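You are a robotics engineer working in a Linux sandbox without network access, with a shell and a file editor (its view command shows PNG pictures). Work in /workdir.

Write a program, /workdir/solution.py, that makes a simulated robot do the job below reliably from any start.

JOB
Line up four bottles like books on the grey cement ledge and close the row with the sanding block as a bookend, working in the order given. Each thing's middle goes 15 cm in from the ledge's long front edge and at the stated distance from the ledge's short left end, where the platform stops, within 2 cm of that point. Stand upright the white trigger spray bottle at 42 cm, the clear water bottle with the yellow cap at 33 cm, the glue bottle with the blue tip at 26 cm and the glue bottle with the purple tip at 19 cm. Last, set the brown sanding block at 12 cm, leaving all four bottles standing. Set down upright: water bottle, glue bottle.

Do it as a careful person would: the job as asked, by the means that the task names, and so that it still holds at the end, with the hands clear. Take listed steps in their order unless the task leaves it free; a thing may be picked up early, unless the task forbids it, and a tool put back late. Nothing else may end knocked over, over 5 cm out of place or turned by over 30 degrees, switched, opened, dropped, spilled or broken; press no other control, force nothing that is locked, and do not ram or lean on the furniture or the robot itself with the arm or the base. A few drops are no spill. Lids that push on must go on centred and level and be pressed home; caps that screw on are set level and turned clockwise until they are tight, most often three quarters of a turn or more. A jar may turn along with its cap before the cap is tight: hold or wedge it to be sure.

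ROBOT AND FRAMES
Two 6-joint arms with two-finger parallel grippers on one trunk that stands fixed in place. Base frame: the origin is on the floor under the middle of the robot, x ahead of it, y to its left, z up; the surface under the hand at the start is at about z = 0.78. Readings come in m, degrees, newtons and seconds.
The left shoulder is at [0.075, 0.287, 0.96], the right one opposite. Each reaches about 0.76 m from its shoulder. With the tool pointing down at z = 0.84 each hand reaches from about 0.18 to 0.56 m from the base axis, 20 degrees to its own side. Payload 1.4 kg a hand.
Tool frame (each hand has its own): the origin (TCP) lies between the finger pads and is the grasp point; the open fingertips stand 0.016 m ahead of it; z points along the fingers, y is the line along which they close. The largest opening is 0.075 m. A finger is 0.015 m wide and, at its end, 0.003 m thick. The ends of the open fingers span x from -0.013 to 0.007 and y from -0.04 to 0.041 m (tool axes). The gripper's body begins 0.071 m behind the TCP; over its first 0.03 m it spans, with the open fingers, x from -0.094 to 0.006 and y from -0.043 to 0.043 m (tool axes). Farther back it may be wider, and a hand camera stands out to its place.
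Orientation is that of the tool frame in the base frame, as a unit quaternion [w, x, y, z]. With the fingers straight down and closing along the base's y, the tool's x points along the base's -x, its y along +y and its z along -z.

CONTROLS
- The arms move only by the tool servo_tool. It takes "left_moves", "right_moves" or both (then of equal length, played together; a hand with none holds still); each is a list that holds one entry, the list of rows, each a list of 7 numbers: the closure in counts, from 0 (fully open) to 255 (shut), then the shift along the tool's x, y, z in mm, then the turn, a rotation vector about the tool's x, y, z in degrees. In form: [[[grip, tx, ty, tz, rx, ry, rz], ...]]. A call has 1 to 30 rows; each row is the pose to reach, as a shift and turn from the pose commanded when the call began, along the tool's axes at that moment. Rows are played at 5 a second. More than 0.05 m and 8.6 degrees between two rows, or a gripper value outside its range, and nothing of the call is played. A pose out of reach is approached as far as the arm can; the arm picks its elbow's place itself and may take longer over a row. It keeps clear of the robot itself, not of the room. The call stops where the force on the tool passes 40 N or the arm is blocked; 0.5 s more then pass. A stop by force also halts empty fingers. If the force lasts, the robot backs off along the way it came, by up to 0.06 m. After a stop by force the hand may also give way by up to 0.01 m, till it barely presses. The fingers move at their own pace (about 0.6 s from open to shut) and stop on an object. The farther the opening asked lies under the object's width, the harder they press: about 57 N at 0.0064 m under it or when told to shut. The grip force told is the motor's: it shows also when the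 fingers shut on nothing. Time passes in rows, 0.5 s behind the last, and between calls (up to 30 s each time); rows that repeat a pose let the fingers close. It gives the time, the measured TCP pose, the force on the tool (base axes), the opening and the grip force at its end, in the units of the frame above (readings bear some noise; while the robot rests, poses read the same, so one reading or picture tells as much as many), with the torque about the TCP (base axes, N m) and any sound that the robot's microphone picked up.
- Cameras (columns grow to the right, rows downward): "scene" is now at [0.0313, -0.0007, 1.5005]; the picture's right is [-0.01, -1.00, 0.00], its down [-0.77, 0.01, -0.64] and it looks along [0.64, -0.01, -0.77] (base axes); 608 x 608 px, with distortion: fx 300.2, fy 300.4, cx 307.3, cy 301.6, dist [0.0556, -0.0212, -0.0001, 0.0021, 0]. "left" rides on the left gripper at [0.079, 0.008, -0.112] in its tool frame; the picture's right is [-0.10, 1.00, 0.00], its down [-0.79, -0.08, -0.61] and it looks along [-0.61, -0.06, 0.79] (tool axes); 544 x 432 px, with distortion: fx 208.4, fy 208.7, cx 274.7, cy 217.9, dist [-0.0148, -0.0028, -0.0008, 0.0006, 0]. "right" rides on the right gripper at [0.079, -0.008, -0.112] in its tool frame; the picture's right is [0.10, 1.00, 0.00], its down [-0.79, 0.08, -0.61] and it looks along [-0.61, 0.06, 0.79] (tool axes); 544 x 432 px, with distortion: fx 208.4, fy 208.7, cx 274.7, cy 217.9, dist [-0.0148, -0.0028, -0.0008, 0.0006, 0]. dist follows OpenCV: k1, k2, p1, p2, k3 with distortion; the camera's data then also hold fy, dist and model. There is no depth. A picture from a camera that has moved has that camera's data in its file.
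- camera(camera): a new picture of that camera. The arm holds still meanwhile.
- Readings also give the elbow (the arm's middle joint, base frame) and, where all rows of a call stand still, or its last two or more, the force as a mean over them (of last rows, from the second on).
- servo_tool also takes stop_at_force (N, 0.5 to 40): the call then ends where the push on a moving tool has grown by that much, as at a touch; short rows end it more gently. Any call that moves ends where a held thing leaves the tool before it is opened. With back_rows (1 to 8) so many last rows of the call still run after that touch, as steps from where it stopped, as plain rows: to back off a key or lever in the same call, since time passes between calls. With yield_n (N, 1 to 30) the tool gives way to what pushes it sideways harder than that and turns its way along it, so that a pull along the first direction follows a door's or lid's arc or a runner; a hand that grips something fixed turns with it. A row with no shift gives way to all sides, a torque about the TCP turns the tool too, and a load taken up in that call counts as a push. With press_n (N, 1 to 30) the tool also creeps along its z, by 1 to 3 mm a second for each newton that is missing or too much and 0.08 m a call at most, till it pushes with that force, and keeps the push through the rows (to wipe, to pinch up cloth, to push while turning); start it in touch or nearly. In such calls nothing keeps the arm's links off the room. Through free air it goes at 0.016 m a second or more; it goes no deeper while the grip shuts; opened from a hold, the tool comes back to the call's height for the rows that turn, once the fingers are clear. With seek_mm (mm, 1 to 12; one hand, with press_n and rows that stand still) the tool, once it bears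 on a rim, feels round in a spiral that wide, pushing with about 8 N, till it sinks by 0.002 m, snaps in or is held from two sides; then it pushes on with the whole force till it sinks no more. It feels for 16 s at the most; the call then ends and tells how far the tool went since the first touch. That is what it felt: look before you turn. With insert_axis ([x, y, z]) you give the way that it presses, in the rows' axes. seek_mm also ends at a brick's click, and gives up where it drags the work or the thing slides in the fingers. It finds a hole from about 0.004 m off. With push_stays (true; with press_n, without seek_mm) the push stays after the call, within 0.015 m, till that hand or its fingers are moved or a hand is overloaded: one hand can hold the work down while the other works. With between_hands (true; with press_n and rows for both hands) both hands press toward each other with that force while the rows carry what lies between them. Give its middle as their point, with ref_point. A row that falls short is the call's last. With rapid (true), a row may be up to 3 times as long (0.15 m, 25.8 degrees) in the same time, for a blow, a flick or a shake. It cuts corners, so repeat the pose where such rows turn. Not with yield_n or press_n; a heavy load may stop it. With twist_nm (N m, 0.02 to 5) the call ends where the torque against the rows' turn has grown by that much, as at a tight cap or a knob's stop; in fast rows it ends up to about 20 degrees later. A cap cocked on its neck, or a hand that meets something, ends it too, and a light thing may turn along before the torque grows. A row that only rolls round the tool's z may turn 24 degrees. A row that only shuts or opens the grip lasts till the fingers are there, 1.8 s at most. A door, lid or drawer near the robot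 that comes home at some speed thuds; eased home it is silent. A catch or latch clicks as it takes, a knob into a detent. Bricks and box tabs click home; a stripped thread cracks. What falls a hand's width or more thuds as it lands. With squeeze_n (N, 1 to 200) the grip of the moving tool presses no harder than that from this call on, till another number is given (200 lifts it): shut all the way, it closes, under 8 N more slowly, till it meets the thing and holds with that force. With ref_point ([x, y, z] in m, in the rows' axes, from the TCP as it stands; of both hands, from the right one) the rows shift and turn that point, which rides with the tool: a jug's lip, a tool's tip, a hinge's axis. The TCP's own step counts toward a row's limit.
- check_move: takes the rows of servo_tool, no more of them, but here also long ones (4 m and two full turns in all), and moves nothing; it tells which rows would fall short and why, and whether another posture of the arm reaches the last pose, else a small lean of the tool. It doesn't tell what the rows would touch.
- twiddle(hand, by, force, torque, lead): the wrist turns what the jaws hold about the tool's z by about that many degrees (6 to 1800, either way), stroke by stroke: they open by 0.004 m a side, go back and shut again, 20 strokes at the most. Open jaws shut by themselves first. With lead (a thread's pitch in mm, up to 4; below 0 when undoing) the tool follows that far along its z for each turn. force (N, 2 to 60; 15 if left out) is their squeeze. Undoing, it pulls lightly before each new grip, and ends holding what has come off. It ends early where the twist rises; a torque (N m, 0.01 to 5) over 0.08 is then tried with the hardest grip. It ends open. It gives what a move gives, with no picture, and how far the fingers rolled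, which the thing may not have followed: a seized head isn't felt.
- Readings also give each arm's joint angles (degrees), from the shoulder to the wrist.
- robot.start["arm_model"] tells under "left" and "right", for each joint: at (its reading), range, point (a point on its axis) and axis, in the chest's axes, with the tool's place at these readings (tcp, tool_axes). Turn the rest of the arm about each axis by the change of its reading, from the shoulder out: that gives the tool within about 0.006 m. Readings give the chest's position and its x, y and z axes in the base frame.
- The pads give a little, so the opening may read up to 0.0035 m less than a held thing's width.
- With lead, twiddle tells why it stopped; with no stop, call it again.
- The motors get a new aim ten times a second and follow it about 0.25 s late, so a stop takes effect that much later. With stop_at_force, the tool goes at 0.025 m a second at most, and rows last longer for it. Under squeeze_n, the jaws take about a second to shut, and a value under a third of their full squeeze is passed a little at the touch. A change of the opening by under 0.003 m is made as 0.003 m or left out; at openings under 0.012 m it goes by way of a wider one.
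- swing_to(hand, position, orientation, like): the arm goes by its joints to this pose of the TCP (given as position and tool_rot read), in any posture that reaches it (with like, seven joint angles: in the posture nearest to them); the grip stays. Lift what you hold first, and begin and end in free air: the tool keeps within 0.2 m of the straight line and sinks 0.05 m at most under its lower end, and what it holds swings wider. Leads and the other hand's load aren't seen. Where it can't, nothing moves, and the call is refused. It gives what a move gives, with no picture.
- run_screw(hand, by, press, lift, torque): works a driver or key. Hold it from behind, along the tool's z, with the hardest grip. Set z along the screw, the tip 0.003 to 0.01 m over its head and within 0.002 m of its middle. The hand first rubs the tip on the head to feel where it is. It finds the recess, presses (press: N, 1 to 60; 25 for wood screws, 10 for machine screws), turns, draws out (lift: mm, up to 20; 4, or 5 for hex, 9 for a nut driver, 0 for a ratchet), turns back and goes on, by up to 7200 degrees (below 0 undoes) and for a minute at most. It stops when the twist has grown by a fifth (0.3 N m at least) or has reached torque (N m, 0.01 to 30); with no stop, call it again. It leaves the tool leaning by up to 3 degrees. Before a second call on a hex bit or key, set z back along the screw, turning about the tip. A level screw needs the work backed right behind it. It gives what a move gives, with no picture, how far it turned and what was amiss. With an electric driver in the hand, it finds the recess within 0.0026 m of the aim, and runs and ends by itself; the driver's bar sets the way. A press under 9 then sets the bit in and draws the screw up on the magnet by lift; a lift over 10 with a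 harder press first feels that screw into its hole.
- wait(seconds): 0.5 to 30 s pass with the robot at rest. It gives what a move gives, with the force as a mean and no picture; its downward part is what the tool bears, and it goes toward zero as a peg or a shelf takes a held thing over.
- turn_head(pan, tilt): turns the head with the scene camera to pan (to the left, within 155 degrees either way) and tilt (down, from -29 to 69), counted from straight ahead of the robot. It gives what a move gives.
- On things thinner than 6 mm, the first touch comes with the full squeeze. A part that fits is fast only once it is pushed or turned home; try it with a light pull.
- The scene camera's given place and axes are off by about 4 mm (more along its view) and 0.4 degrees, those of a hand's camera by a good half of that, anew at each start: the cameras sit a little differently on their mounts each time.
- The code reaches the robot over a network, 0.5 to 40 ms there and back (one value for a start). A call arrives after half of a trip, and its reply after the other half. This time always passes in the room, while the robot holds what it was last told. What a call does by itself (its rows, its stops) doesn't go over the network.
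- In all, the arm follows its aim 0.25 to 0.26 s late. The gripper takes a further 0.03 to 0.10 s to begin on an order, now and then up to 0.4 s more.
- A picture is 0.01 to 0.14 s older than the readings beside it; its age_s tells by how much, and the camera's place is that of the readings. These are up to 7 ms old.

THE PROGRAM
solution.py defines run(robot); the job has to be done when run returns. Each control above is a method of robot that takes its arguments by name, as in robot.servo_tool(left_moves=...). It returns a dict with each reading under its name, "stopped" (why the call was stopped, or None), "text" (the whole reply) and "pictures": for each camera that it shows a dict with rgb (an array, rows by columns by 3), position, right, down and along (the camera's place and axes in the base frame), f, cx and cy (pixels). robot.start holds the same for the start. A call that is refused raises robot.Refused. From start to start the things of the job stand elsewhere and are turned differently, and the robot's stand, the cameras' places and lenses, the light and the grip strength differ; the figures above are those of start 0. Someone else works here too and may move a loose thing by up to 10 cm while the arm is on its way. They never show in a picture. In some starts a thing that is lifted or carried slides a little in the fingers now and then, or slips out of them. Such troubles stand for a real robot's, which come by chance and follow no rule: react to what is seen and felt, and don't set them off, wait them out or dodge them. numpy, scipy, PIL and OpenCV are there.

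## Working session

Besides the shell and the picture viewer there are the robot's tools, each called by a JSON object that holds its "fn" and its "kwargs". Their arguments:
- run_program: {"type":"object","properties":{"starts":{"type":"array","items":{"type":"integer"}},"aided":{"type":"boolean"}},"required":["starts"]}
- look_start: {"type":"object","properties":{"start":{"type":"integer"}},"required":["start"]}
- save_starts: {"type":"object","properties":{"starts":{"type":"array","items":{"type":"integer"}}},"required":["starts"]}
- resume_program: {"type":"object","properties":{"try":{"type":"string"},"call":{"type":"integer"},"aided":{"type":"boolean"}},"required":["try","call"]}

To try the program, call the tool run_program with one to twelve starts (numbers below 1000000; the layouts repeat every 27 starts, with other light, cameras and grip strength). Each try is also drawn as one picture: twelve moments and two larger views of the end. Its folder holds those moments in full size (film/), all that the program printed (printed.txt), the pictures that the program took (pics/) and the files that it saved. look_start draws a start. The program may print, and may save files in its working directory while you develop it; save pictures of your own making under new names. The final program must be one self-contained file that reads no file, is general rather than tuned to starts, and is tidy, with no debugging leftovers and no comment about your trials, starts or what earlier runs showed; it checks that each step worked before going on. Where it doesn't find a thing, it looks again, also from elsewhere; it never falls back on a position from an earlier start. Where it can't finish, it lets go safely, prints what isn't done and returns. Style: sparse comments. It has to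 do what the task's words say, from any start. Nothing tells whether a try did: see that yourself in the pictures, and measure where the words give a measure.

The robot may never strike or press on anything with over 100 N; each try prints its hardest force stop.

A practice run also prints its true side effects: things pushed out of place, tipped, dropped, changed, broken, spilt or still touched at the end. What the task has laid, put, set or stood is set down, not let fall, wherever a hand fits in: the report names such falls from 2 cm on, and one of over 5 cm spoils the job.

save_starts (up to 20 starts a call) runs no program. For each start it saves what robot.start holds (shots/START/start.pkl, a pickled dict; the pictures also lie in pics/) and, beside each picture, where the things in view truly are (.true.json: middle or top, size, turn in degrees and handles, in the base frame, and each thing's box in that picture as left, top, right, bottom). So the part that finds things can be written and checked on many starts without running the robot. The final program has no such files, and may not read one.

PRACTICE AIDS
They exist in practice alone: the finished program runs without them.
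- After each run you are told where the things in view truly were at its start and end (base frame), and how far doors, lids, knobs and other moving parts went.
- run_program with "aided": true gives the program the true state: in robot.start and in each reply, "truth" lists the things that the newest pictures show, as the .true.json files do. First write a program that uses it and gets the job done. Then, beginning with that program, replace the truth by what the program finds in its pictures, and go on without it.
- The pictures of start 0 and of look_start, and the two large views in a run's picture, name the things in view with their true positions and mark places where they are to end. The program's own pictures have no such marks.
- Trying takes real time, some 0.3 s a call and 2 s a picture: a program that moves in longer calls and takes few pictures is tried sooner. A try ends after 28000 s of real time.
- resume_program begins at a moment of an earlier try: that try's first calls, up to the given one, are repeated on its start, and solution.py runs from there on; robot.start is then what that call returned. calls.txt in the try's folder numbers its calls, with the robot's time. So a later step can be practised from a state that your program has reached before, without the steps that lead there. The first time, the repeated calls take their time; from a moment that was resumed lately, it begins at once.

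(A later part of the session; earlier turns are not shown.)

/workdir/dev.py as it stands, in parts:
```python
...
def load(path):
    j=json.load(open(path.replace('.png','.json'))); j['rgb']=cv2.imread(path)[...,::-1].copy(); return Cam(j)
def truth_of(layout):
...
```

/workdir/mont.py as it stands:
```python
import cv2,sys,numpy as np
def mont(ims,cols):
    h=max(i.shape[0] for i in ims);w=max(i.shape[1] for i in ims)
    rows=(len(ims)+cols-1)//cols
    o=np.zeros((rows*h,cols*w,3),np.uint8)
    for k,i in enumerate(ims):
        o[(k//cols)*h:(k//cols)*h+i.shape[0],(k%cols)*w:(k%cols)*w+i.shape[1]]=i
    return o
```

View /workdir/v/a.png

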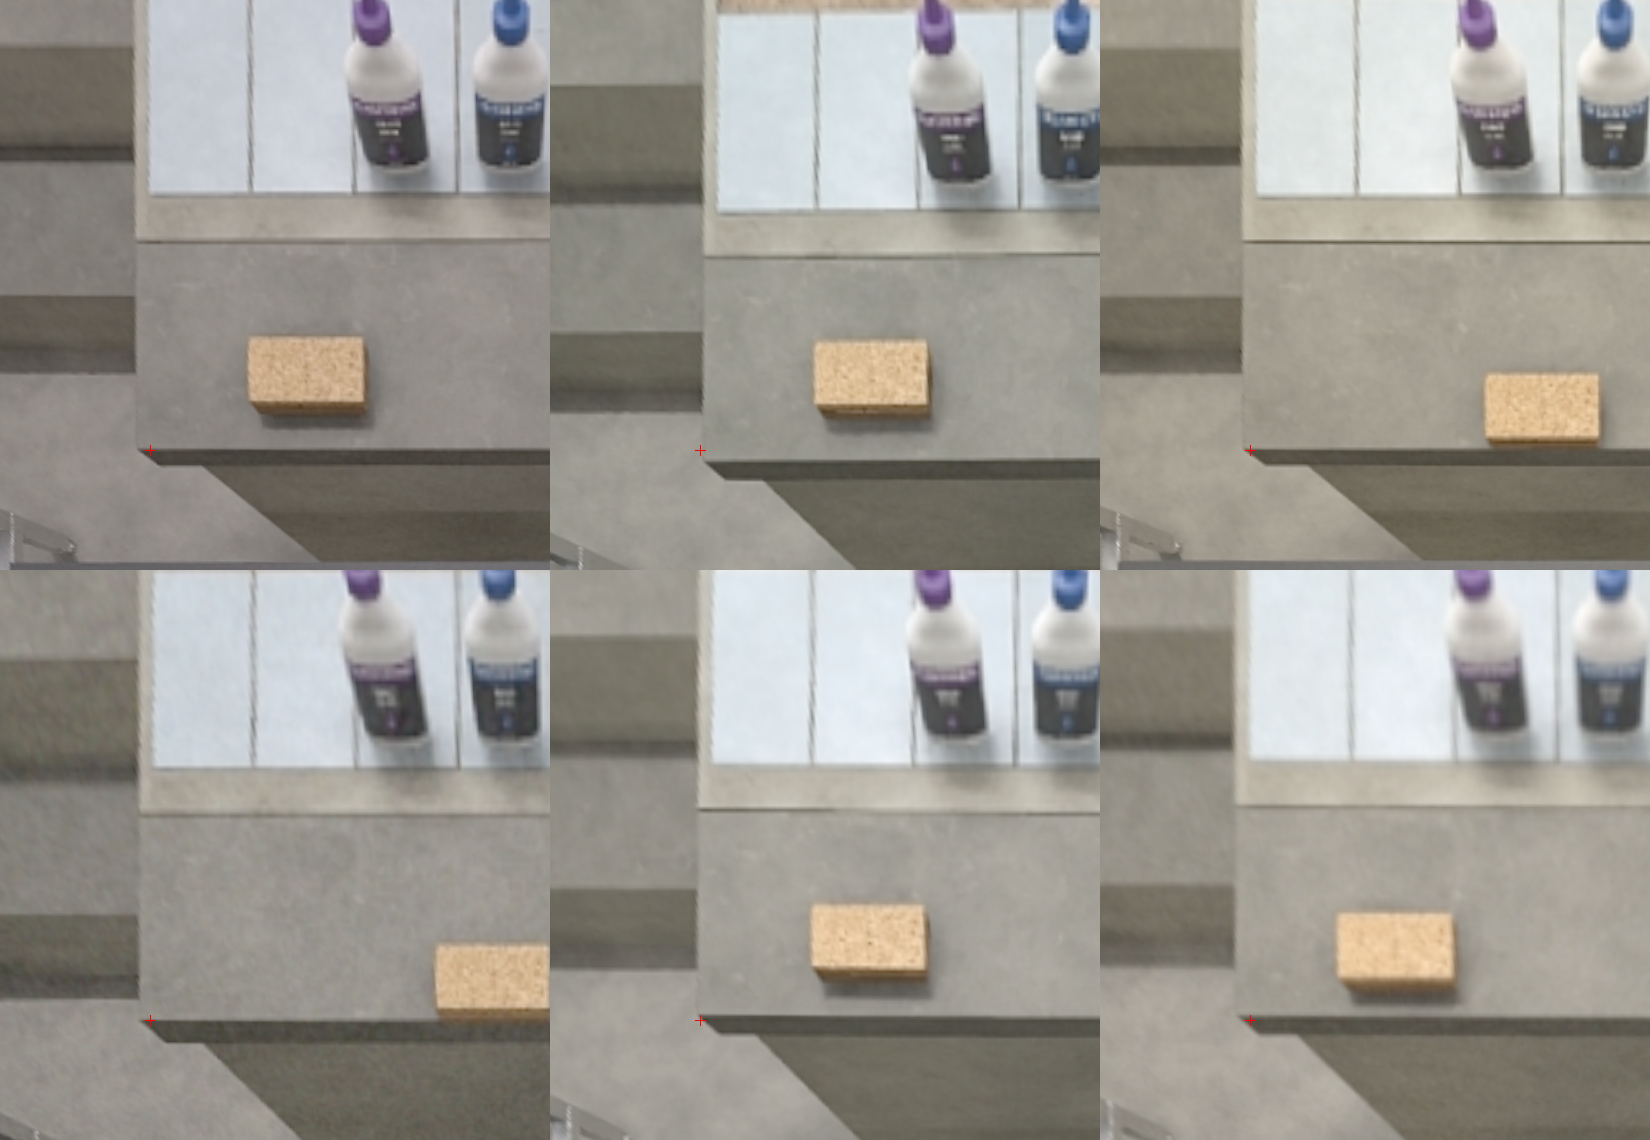

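```bash
cd /workdir; ls; ls parts runs | head -60; cat parts/kin.py parts/cam.py parts/lines.py parts/devmove.py dev.py
```

```text
dev.py
exp1.py
lst.py
mont.py
parts
pics
runs
shots
solution.py
start0
t1.py
t2.py
t3.py
t4.py
t5.py
v
parts:
cam.py
devmove.py
kin.py
lines.py

runs:
003_start0
004_start0
005_start0
006_start17
007_start108
007_start109
007_start110
007_start111
007_start112
007_start113
007_start114
007_start115
007_start116
007_start117
007_start118
007_start119
import numpy as np
from scipy.spatial.transform import Rotation as Rot
BASE = {'left': np.array([0.06, 0.3, 0.96]), 'right': np.array([0.06, -0.3, 0.96])}
SHOULDER, UPPER, FORE, FORE_BEND, LINK = 0.02, 0.264, 0.2523, np.radians(13.76), 0.074
WRIST = np.array([-0.0442, 0.0, -0.1665])

def ik(hand, p, R):
    w = p + R @ WRIST - BASE[hand]
    a = np.arctan2(w[..., 1], w[..., 0])
    c, s = np.cos(a), np.sin(a)
    z, y = R[..., :, 2], R[..., :, 1]
    zr, zs = z[..., 0] * c + z[..., 1] * s, -z[..., 0] * s + z[..., 1] * c
    t = np.arctan2(zr, z[..., 2])
    t = np.where(t < -np.pi / 2, t + 2 * np.pi, t)
    side = np.arcsin(np.clip(zs, -1, 1))
    r = np.hypot(w[..., 0], w[..., 1]) - SHOULDER - LINK * np.sin(t)
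    h = w[..., 2] - LINK * np.cos(t)
    d = np.hypot(r, h)
    bend = np.arccos(np.clip((d * d - UPPER ** 2 - FORE ** 2) / (2 * UPPER * FORE), -1, 1))
    j2 = np.arctan2(r, h) - np.arctan2(FORE * np.sin(bend), UPPER + FORE * np.cos(bend))
    j3 = bend + FORE_BEND
    n = np.stack([np.cos(t) * c, np.cos(t) * s, -np.sin(t)], -1)
    roll = np.arctan2((n * y).sum(-1), (n * R[..., :, 0]).sum(-1))
    return np.degrees(np.stack([a, j2, j3, t - j2 - j3, side, roll], -1)), d

LOW = np.array([-140.0, -85.0, 30.0, -86.0, -85.0, -115.0])
HIGH = np.array([140.0, 115.0, 170.0, 86.0, 85.0, 115.0])

def fk(hand, q):
    a, j2, j3, j4, side, roll = np.radians(np.moveaxis(np.asarray(q, float), -1, 0))
    c, s, o = np.cos(a), np.sin(a), np.zeros_like(a)
    def way(t):
        return np.stack([np.sin(t) * c, np.sin(t) * s, np.cos(t) + o], -1)
    t = j2 + j3 + j4
    shoulder = BASE[hand] + SHOULDER * way(np.pi / 2)
    elbow = shoulder + UPPER * way(j2)
    knee = elbow + FORE * way(j2 + j3 - FORE_BEND)
    wrist = knee + LINK * way(t)
    n = way(t + np.pi / 2)
    z = way(t) * np.cos(side)[..., None] + np.stack([-s, c, o], -1) * np.sin(side)[..., None]
    m = np.cross(z, n)
    x = n * np.cos(roll)[..., None] - m * np.sin(roll)[..., None]
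    R = np.stack([x, np.cross(z, x), z], -1)
    return wrist - R @ WRIST, R, (elbow, knee, wrist)
import cv2
class Cam:
    def __init__(self, pic):
        self.rgb = np.asarray(pic['rgb']) if 'rgb' in pic else None
        self.p = np.array(pic['position'], float)
        u, _, vt = np.linalg.svd(np.array([pic['right'], pic['down'], pic['along']], float).T)
        self.R = u @ vt
        self.f = np.array([pic['f'], pic.get('fy', pic['f'])], float)
        self.c = np.array([pic['cx'], pic['cy']], float)
        self.dist = np.array(pic.get('dist', [0] * 5), float)
    def project(self, P):
        q = (np.asarray(P, float) - self.p) @ self.R
        z = np.maximum(q[..., 2], 1e-3)
        x, y = q[..., 0] / z, q[..., 1] / z
        k1, k2, p1, p2, k3 = self.dist
        r2 = np.minimum(x * x + y * y, 3.5)
        g = 1 + r2 * (k1 + r2 * (k2 + r2 * k3))
        return np.stack([x * g + 2 * p1 * x * y + p2 * (r2 + 2 * x * x), y * g + p1 * (r2 + 2 * y * y) + 2 * p2 * x * y], -1) * self.f + self.c
    def ray(self, uv):
        uv = np.asarray(uv, float)
        K = np.array([[self.f[0], 0, self.c[0]], [0, self.f[1], self.c[1]], [0, 0, 1]])
        xy = cv2.undistortPoints(uv.reshape(-1, 1, 2), K, self.dist).reshape(uv.shape)
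        d = np.concatenate([xy, np.ones_like(xy[..., :1])], -1) @ self.R.T
        return d / np.linalg.norm(d, axis=-1, keepdims=True)
    def on_plane(self, uv, z):
        d = self.ray(uv)
        return self.p + d * ((z - self.p[2]) / d[..., 2:])
def segments(cam):
    """Straight edges of a picture, as the rays through their two ends."""
    h, w = cam.rgb.shape[:2]
    K = np.array([[cam.f[0], 0, cam.c[0]], [0, cam.f[1], cam.c[1]], [0, 0, 1]])
    grey = np.sqrt(cam.rgb.astype(np.float32).mean(-1) / 255) * 255
    grey = cv2.undistort(cv2.GaussianBlur(grey, (0, 0), 0.6), K, cam.dist)
    grey = np.clip((grey - 40) * 1.25, 0, 255).astype(np.uint8)
    found = cv2.createLineSegmentDetector(cv2.LSD_REFINE_STD, 0.8, 0.6, 1.0).detect(grey)[0]
    ends = np.zeros((0, 2, 2)) if found is None else found.reshape(-1, 2, 2).astype(float)
    length = np.linalg.norm(ends[:, 0] - ends[:, 1], axis=1)
    mid = ends.mean(1)
    keep = (length > 14) & (mid > 8).all(1) & (mid < [w - 8, h - 8]).all(1)
    rays = np.concatenate([(ends[keep] - cam.c) / cam.f, np.ones((keep.sum(), 2, 1))], -1) @ cam.R.T
    return rays / np.linalg.norm(rays, axis=-1, keepdims=True), length[keep], ends[keep]

def true_turn(rays, length, axes, spread):
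    """The small turn that lines the edges up with the room's three axes."""
    n = np.cross(rays[:, 0], rays[:, 1])
    n /= np.linalg.norm(n, axis=1, keepdims=True)
    sigma = np.radians(0.25) + 0.25 / length
    def miss(turns):
        return np.abs(Rot.from_rotvec(turns).as_matrix().transpose(0, 2, 1).__rmatmul__(n) @ axes).min(-1) / sigma
    g = np.linspace(-2.2, 2.2, 19) * spread
    turns = np.stack(np.meshgrid(g, g, g), -1).reshape(-1, 3)
    score = (np.sqrt(length) / (1 + (miss(turns) / 1.5) ** 2)).sum(-1) - 2 * (turns ** 2).sum(-1) / spread ** 2
    turn = Rot.from_rotvec(turns[score.argmax()])
    for _ in range(12):
        m = turn.apply(n)
        r = m @ axes
        k = np.abs(r).argmin(1)
        r = r[np.arange(len(k)), k]
        J = np.cross(m, axes.T[k])
        w = 1 / sigma ** 2 / (1 + (r / sigma / 1.5) ** 2) ** 2
        H = J.T @ (J * w[:, None]) + np.eye(3) / spread ** 2
        turn = Rot.from_rotvec(-np.linalg.solve(H, J.T @ (w * r) + turn.as_rotvec() / spread ** 2)) * turn
    return turn, np.sqrt(np.diag(np.linalg.inv(H))), np.where(np.abs(r) < 2 * sigma, k, -1)
import pickle, os, time
def quat_to_R(q):
    return Rot.from_quat([q[1], q[2], q[3], q[0]]).as_matrix()
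def tool_R(heading, pitch, roll=0):
    down = np.diag([-1.0, 1.0, -1.0])
    return Rot.from_euler('ZY', [heading, -pitch], degrees=True).as_matrix() @ down @ Rot.from_euler('z', roll, degrees=True).as_matrix()
class Dev:
    def __init__(s, robot):
        s.r = robot; s.last = robot.start; s.log=[]
        s.cmd = {h: s.pose(h) for h in BASE}
        s.grip = {h: 0 for h in BASE}
    def pose(s, h):
        return np.array(s.last[h + '_position']), quat_to_R(s.last[h + '_tool_rot'])
    def note(s, tag, r):
        s.last = {**s.last, **r}
        s.log.append((tag, r, dict(s.cmd)))
        return r
    def go(s, h, p, R=None, grip=None, step=0.03, hold=1, joint=True, **kw):
        p0, R0 = s.cmd[h]
        R = R0 if R is None else R
        p = np.array(p, float)
        if grip is not None: s.grip[h] = grip
        q0, q1 = ik(h, p0, R0)[0], ik(h, p, R)[0]
        assert (q1 > LOW).all() and (q1 < HIGH+2).all(), q1
        for n in range(1, 60):
            t = np.linspace(0, 1, n + 1)[:, None]
            if joint:
                P, RR, _ = fk(h, q0 + (q1 - q0) * t)
            else:
                P = p0 + (p - p0) * t; RR = R0 @ Rot.from_rotvec(Rot.from_matrix(R0.T @ R).as_rotvec() * t).as_matrix()
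            r_ = Rot.from_matrix(RR)
            if np.linalg.norm(np.diff(P, axis=0), axis=1).max() <= step and (r_[:-1].inv() * r_[1:]).magnitude().max() < np.radians(7): break
        P = list(P[1:]) + [p] * hold; RR = list(RR[1:]) + [R] * hold
        for i in range(0, len(P), 30):
            p0, R0 = s.cmd[h]
            rows = [[float(x) for x in (s.grip[h], *(R0.T @ (a - p0) * 1000), *Rot.from_matrix(R0.T @ b).as_rotvec(degrees=True))] for a, b in zip(P[i:i+30], RR[i:i+30])]
            r = s.r.servo_tool(**{h + '_moves': [rows]}, **kw)
            s.cmd[h] = (P[i:i+30][-1], RR[i:i+30][-1])
            s.note('go', r)
            short = [k + str(r[k]) for k in r if 'reach' in k]
            if short or r['stopped']:
                print('SHORT', short, r['stopped']); s.cmd[h] = s.pose(h); break
        pm, Rm = s.pose(h)
        print(f"t={r['time_s']:.1f} {h} to {p.round(3)} err {((pm - p) * 1000).round(1)} rot {Rot.from_matrix(Rm @ R.T).as_rotvec(degrees=True).round(1)} F {r[h+'_force']} M {r[h+'_moment']} w {r[h+'_grip_width']} gf {r[h+'_finger_force']}")
        return r
    def cam(s, c, tag=''):
        return s.note('cam' + tag, s.r.camera(camera=c))
    def save(s):
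        pickle.dump(s.log, open('log.pkl', 'wb'))
import pickle, json, glob, sys
for f in ['kin','cam','devmove']: exec(open(f'/workdir/parts/{f}.py').read())
from mont import mont
def load(path):
    j=json.load(open(path.replace('.png','.json'))); j['rgb']=cv2.imread(path)[...,::-1].copy(); return Cam(j)
def truth_of(layout):
    th={}
    for c in ['scene','left','right']:
        for t in json.load(open(f'/workdir/shots/{layout%27}/pics/000_{c}.true.json'))['things']:
            n=t['name']
            if n=='glue bottle': th.setdefault('g',{})[t['centre'][1]]=t
            else: th[n]=t
    g=[th['g'][k] for k in sorted(th['g'])]
    o={'spray':th['spray bottle'],'water':th['water bottle'],'blue':g[0],'purple':g[1],'block':th['sanding block']}
    o={k:np.array([*v['centre'][:2],v['yaw']+180]) for k,v in o.items()}
    c=th['cement end']['top']; o['corner']=np.array([c[0]-0.22,c[1]+0.275]); return o
def parked():
    return [(int(d.split('start')[1]),sorted(glob.glob(d+'/pics/*_scene.png'))[-1]) for d in sorted(glob.glob('/workdir/runs/007_*'))]+[(0,'/workdir/runs/004_start0/pics/005_scene.png')]
```

View /workdir/start0/pics/000_scene.png

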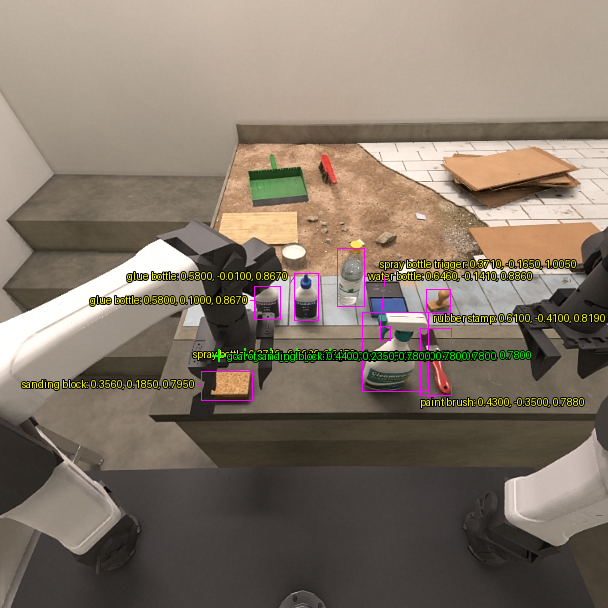

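```bash
cd /workdir; cat > t6.py <<'E'
from dev import *
for l in range(27):
    t=truth_of(l); c=t['corner']
    s=pickle.load(open(f'shots/{l}/start.pkl','rb'))
    print(l,c.round(3),' '.join(f"{k}({t[k][0]:.3f},{t[k][1]:.3f},{t[k][2]:.0f})" for k in ['spray','water','blue','purple','block']), 'L',np.round(s['left_position'],2),'R',np.round(s['right_position'],2))
E
python3 t6.py; cat shots/0/pics/000_scene.true.json | head -c 2500; cat exp1.py
```

```text
0 [0.29  0.355] spray(0.371,-0.202,90) water(0.646,-0.141,269) blue(0.580,-0.010,90) purple(0.580,0.100,90) block(0.356,0.185,90) L [0.25 0.11 1.03] R [ 0.27 -0.44  1.02]
1 [0.29  0.405] spray(0.466,-0.203,90) water(0.570,-0.070,90) blue(0.580,0.040,90) purple(0.580,0.150,90) block(0.337,0.098,90) L [0.29 0.17 1.03] R [ 0.4  -0.3   0.89]
2 [0.34  0.355] spray(0.498,-0.166,90) water(0.598,-0.137,275) blue(0.630,-0.010,90) purple(0.630,0.100,90) block(0.413,0.184,90) L [0.29 0.17 1.03] R [ 0.27 -0.45  1.02]
3 [0.34  0.305] spray(0.433,-0.307,90) water(0.691,-0.183,271) blue(0.630,-0.060,90) purple(0.630,0.050,90) block(0.395,0.090,90) L [0.26 0.08 1.03] R [ 0.26 -0.47  1.02]
4 [0.29  0.355] spray(0.447,-0.252,90) water(0.622,-0.125,94) blue(0.580,-0.010,90) purple(0.580,0.100,90) block(0.322,0.059,90) L [0.26 0.1  1.03] R [ 0.27 -0.46  1.02]
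5 [0.39  0.355] spray(0.551,-0.138,90) water(0.686,-0.093,0) blue(0.680,-0.010,90) purple(0.680,0.100,90) block(0.453,0.207,90) L [0.25 0.12 1.03] R [ 0.4  -0.3   0.88]
6 [0.39  0.405] spray(0.445,-0.206,90) water(0.719,-0.067,179) blue(0.680,0.040,90) purple(0.680,0.150,90) block(0.418,0.055,90) L [0.25 0.12 1.03] R [ 0.31 -0.3   0.88]
7 [0.34  0.355] spray(0.500,-0.173,90) water(0.620,-0.120,90) blue(0.630,-0.010,90) purple(0.630,0.100,90) block(0.400,0.066,90) L [0.25 0.1  1.03] R [ 0.27 -0.45  1.02]
8 [0.34  0.355] spray(0.526,-0.161,90) water(0.620,-0.120,90) blue(0.630,-0.010,90) purple(0.630,0.100,90) block(0.405,0.182,90) L [0.25 0.1  1.03] R [ 0.27 -0.44  1.02]
9 [0.34  0.355] spray(0.468,-0.192,90) water(0.596,-0.103,178) blue(0.630,-0.010,90) purple(0.630,0.100,90) block(0.393,0.005,90) L [0.29 0.15 1.03] R [ 0.27 -0.45  1.02]
10 [0.34  0.355] spray(0.522,-0.139,90) water(0.620,-0.120,90) blue(0.630,-0.010,90) purple(0.630,0.100,90) block(0.395,0.195,90) L [0.3  0.15 1.03] R [ 0.28 -0.44  1.02]
11 [0.29  0.355] spray(0.401,-0.197,90) water(0.616,-0.094,273) blue(0.580,-0.010,90) purple(0.580,0.100,90) block(0.326,0.110,90) L [0.3  0.15 1.03] R [ 0.27 -0.45  1.02]
12 [0.29  0.405] spray(0.379,-0.143,90) water(0.561,-0.096,92) blue(0.580,0.040,90) purple(0.580,0.150,90) block(0.329,0.251,90) L [0.29 0.16 1.03] R [ 0.4  -0.3   0.88]
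13 [0.39  0.305] spray(0.531,-0.277,90) water(0.685,-0.141,175) blue(0.680,-0.060,90) purple(0.680,0.050,90) block(0.416,0.057,90) L [0.26 0.1  1.03] R [ 0.26 -0.47  1.02]
14 [0.34  0.355] spray(0.447,-0.157,90) water(0.611,-0.097,91) blue(0.630,-0.010,90) purple(0.630,0.100,90) block(0.415,0.163,90) L [0.29 0.17 1.03] R [ 0.4  -0.3   0.88]
15 [0.29  0.355] spray(0.392,-0.220,90) water(0.590,-0.101,181) blue(0.580,-0.010,90) purple(0.580,0.100,90) block(0.323,0.084,90) L [0.25 0.12 1.03] R [ 0.5  -0.3   0.88]
16 [0.34  0.355] spray(0.406,-0.136,90) water(0.627,-0.096,90) blue(0.630,-0.010,90) purple(0.630,0.100,90) block(0.390,0.200,90) L [0.29 0.16 1.03] R [ 0.28 -0.44  1.02]
17 [0.34  0.355] spray(0.486,-0.260,90) water(0.609,-0.128,182) blue(0.630,-0.010,90) purple(0.630,0.100,90) block(0.412,0.134,90) L [0.29 0.17 1.03] R [ 0.27 -0.45  1.02]
18 [0.34  0.355] spray(0.412,-0.202,90) water(0.593,-0.106,88) blue(0.630,-0.010,90) purple(0.630,0.100,90) block(0.367,0.168,90) L [0.28 0.17 1.03] R [ 0.27 -0.45  1.02]
19 [0.34  0.355] spray(0.502,-0.191,90) water(0.603,-0.133,89) blue(0.630,-0.010,90) purple(0.630,0.100,90) block(0.399,0.062,90) L [0.25 0.11 1.03] R [ 0.27 -0.45  1.03]
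20 [0.39  0.355] spray(0.566,-0.218,90) water(0.670,-0.120,90) blue(0.680,-0.010,90) purple(0.680,0.100,90) block(0.436,0.131,90) L [0.28 0.18 1.03] R [ 0.27 -0.45  1.03]
21 [0.34  0.355] spray(0.447,-0.148,90) water(0.619,-0.104,92) blue(0.630,-0.010,90) purple(0.630,0.100,90) block(0.404,0.199,90) L [0.25 0.11 1.03] R [ 0.28 -0.44  1.02]
22 [0.34  0.405] spray(0.431,-0.161,90) water(0.692,-0.037,0) blue(0.630,0.040,90) purple(0.630,0.150,90) block(0.400,0.216,90) L [0.29 0.16 1.03] R [ 0.4  -0.3   0.88]
23 [0.34  0.405] spray(0.474,-0.091,90) water(0.722,-0.045,5) blue(0.630,0.040,90) purple(0.630,0.150,90) block(0.388,0.134,90) L [0.27 0.19 1.03] R [ 0.4  -0.3   0.88]
24 [0.34  0.355] spray(0.433,-0.261,90) water(0.636,-0.118,95) blue(0.630,-0.010,90) purple(0.630,0.100,90) block(0.412,0.128,90) L [0.29 0.17 1.03] R [ 0.27 -0.45  1.02]
25 [0.34  0.305] spray(0.456,-0.191,90) water(0.663,-0.163,179) blue(0.630,-0.060,90) purple(0.630,0.050,90) block(0.399,0.088,90) L [0.25 0.11 1.03] R [ 0.26 -0.46  1.02]
26 [0.34  0.405] spray(0.451,-0.158,90) water(0.600,-0.090,86) blue(0.630,0.040,90) purple(0.630,0.150,90) block(0.384,0.214,90) L [0.28 0.18 1.03] R [ 0.4  -0.3   0.88]
{"time_s": 0.0, "things": [{"name": "spray bottle", "centre": [0.371, -0.202, 0.915], "size": [0.111, 0.058, 0.27], "yaw": -90.0, "tilt": 0, "foot_top_z": [0.78, 1.05], "box": [362, 312, 428, 391]}, {"name": "cement end", "top": [0.51, 0.08, 0.78], "size": [0.48, 0.38], "yaw": -90.0}, {"name": "water bottle", "centre": [0.646, -0.141, 0.886], "size": [0.064, 0.064, 0.213], "yaw": 89.0, "tilt": 0, "foot_top_z": [0.78, 0.993], "box": [337, 248, 364, 306]}, {"name": "glue bottle", "centre": [0.58, -0.01, 0.867], "size": [0.066, 0.042, 0.175], "yaw": -90.0, "tilt": 0, "foot_top_z": [0.78, 0.955], "box": [294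, 273, 318, 320]}, {"name": "glue bottle", "centre": [0.58, 0.1, 0.867], "size": [0.066, 0.042, 0.175], "yaw": -90.0, "tilt": 0, "foot_top_z": [0.78, 0.955], "box": [254, 286, 280, 319]}, {"name": "sanding block", "centre": [0.356, 0.185, 0.795], "size": [0.11, 0.062, 0.03], "yaw": -90.0, "tilt": 0, "foot_top_z": [0.78, 0.81], "box": [201, 371, 252, 400]}, {"name": "spray bottle trigger", "centre": [0.371, -0.165, 1.005], "handles": [[0.371, -0.158, 1.0]], "moves": "turns", "axis": [-1.0, 0.0, 0.0], "pivot": [0.371, -0.169, 1.028], "now": -0.0, "shut_open": [0.0, 20.0], "box": [380, 326, 390, 340]}, {"name": "paint brush", "centre": [0.43, -0.35, 0.788], "size": [0.185, 0.035, 0.017], "yaw": 0.0, "tilt": 0, "foot_top_z": [0.78, 0.797], "handles": [[0.375, -0.35, 0.788]], "box": [420, 328, 451, 395]}, {"name": "rubber stamp", "centre": [0.61, -0.41, 0.819], "size": [0.062, 0.032, 0.078], "yaw": -75.0, "tilt": 0, "foot_top_z": [0.78, 0.858], "handles": [[0.61, -0.41, 0.841]], "box": [426, 289, 450, 312]}]}def run(robot):
    d = Dev(robot)
    try:
        d.go('left', [0.25, 0.45, 1.12], tool_R(30, 45))
        p, R = d.cmd['right']
        if p[2] < 1:
            d.go('right', p + [0, -0.05, 0.02], joint=False)
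            d.go('right', [0.33, -0.43, 1.02], tool_R(-10, 20))
        d.go('right', [0.25, -0.48, 1.12], tool_R(-30, 45))
        d.note('head', robot.turn_head(pan=0, tilt=53)); d.cam('scene')
    finally:
        d.save()
```

```bash
cd /workdir; python3 -c "
from dev import *
im=cv2.imread('runs/004_start0/pics/005_scene.png')
cv2.imwrite('v/a.png',cv2.resize(im[190:470,110:520],None,fx=3,fy=3,interpolation=cv2.INTER_CUBIC))
"
```

```text
(no output)
```

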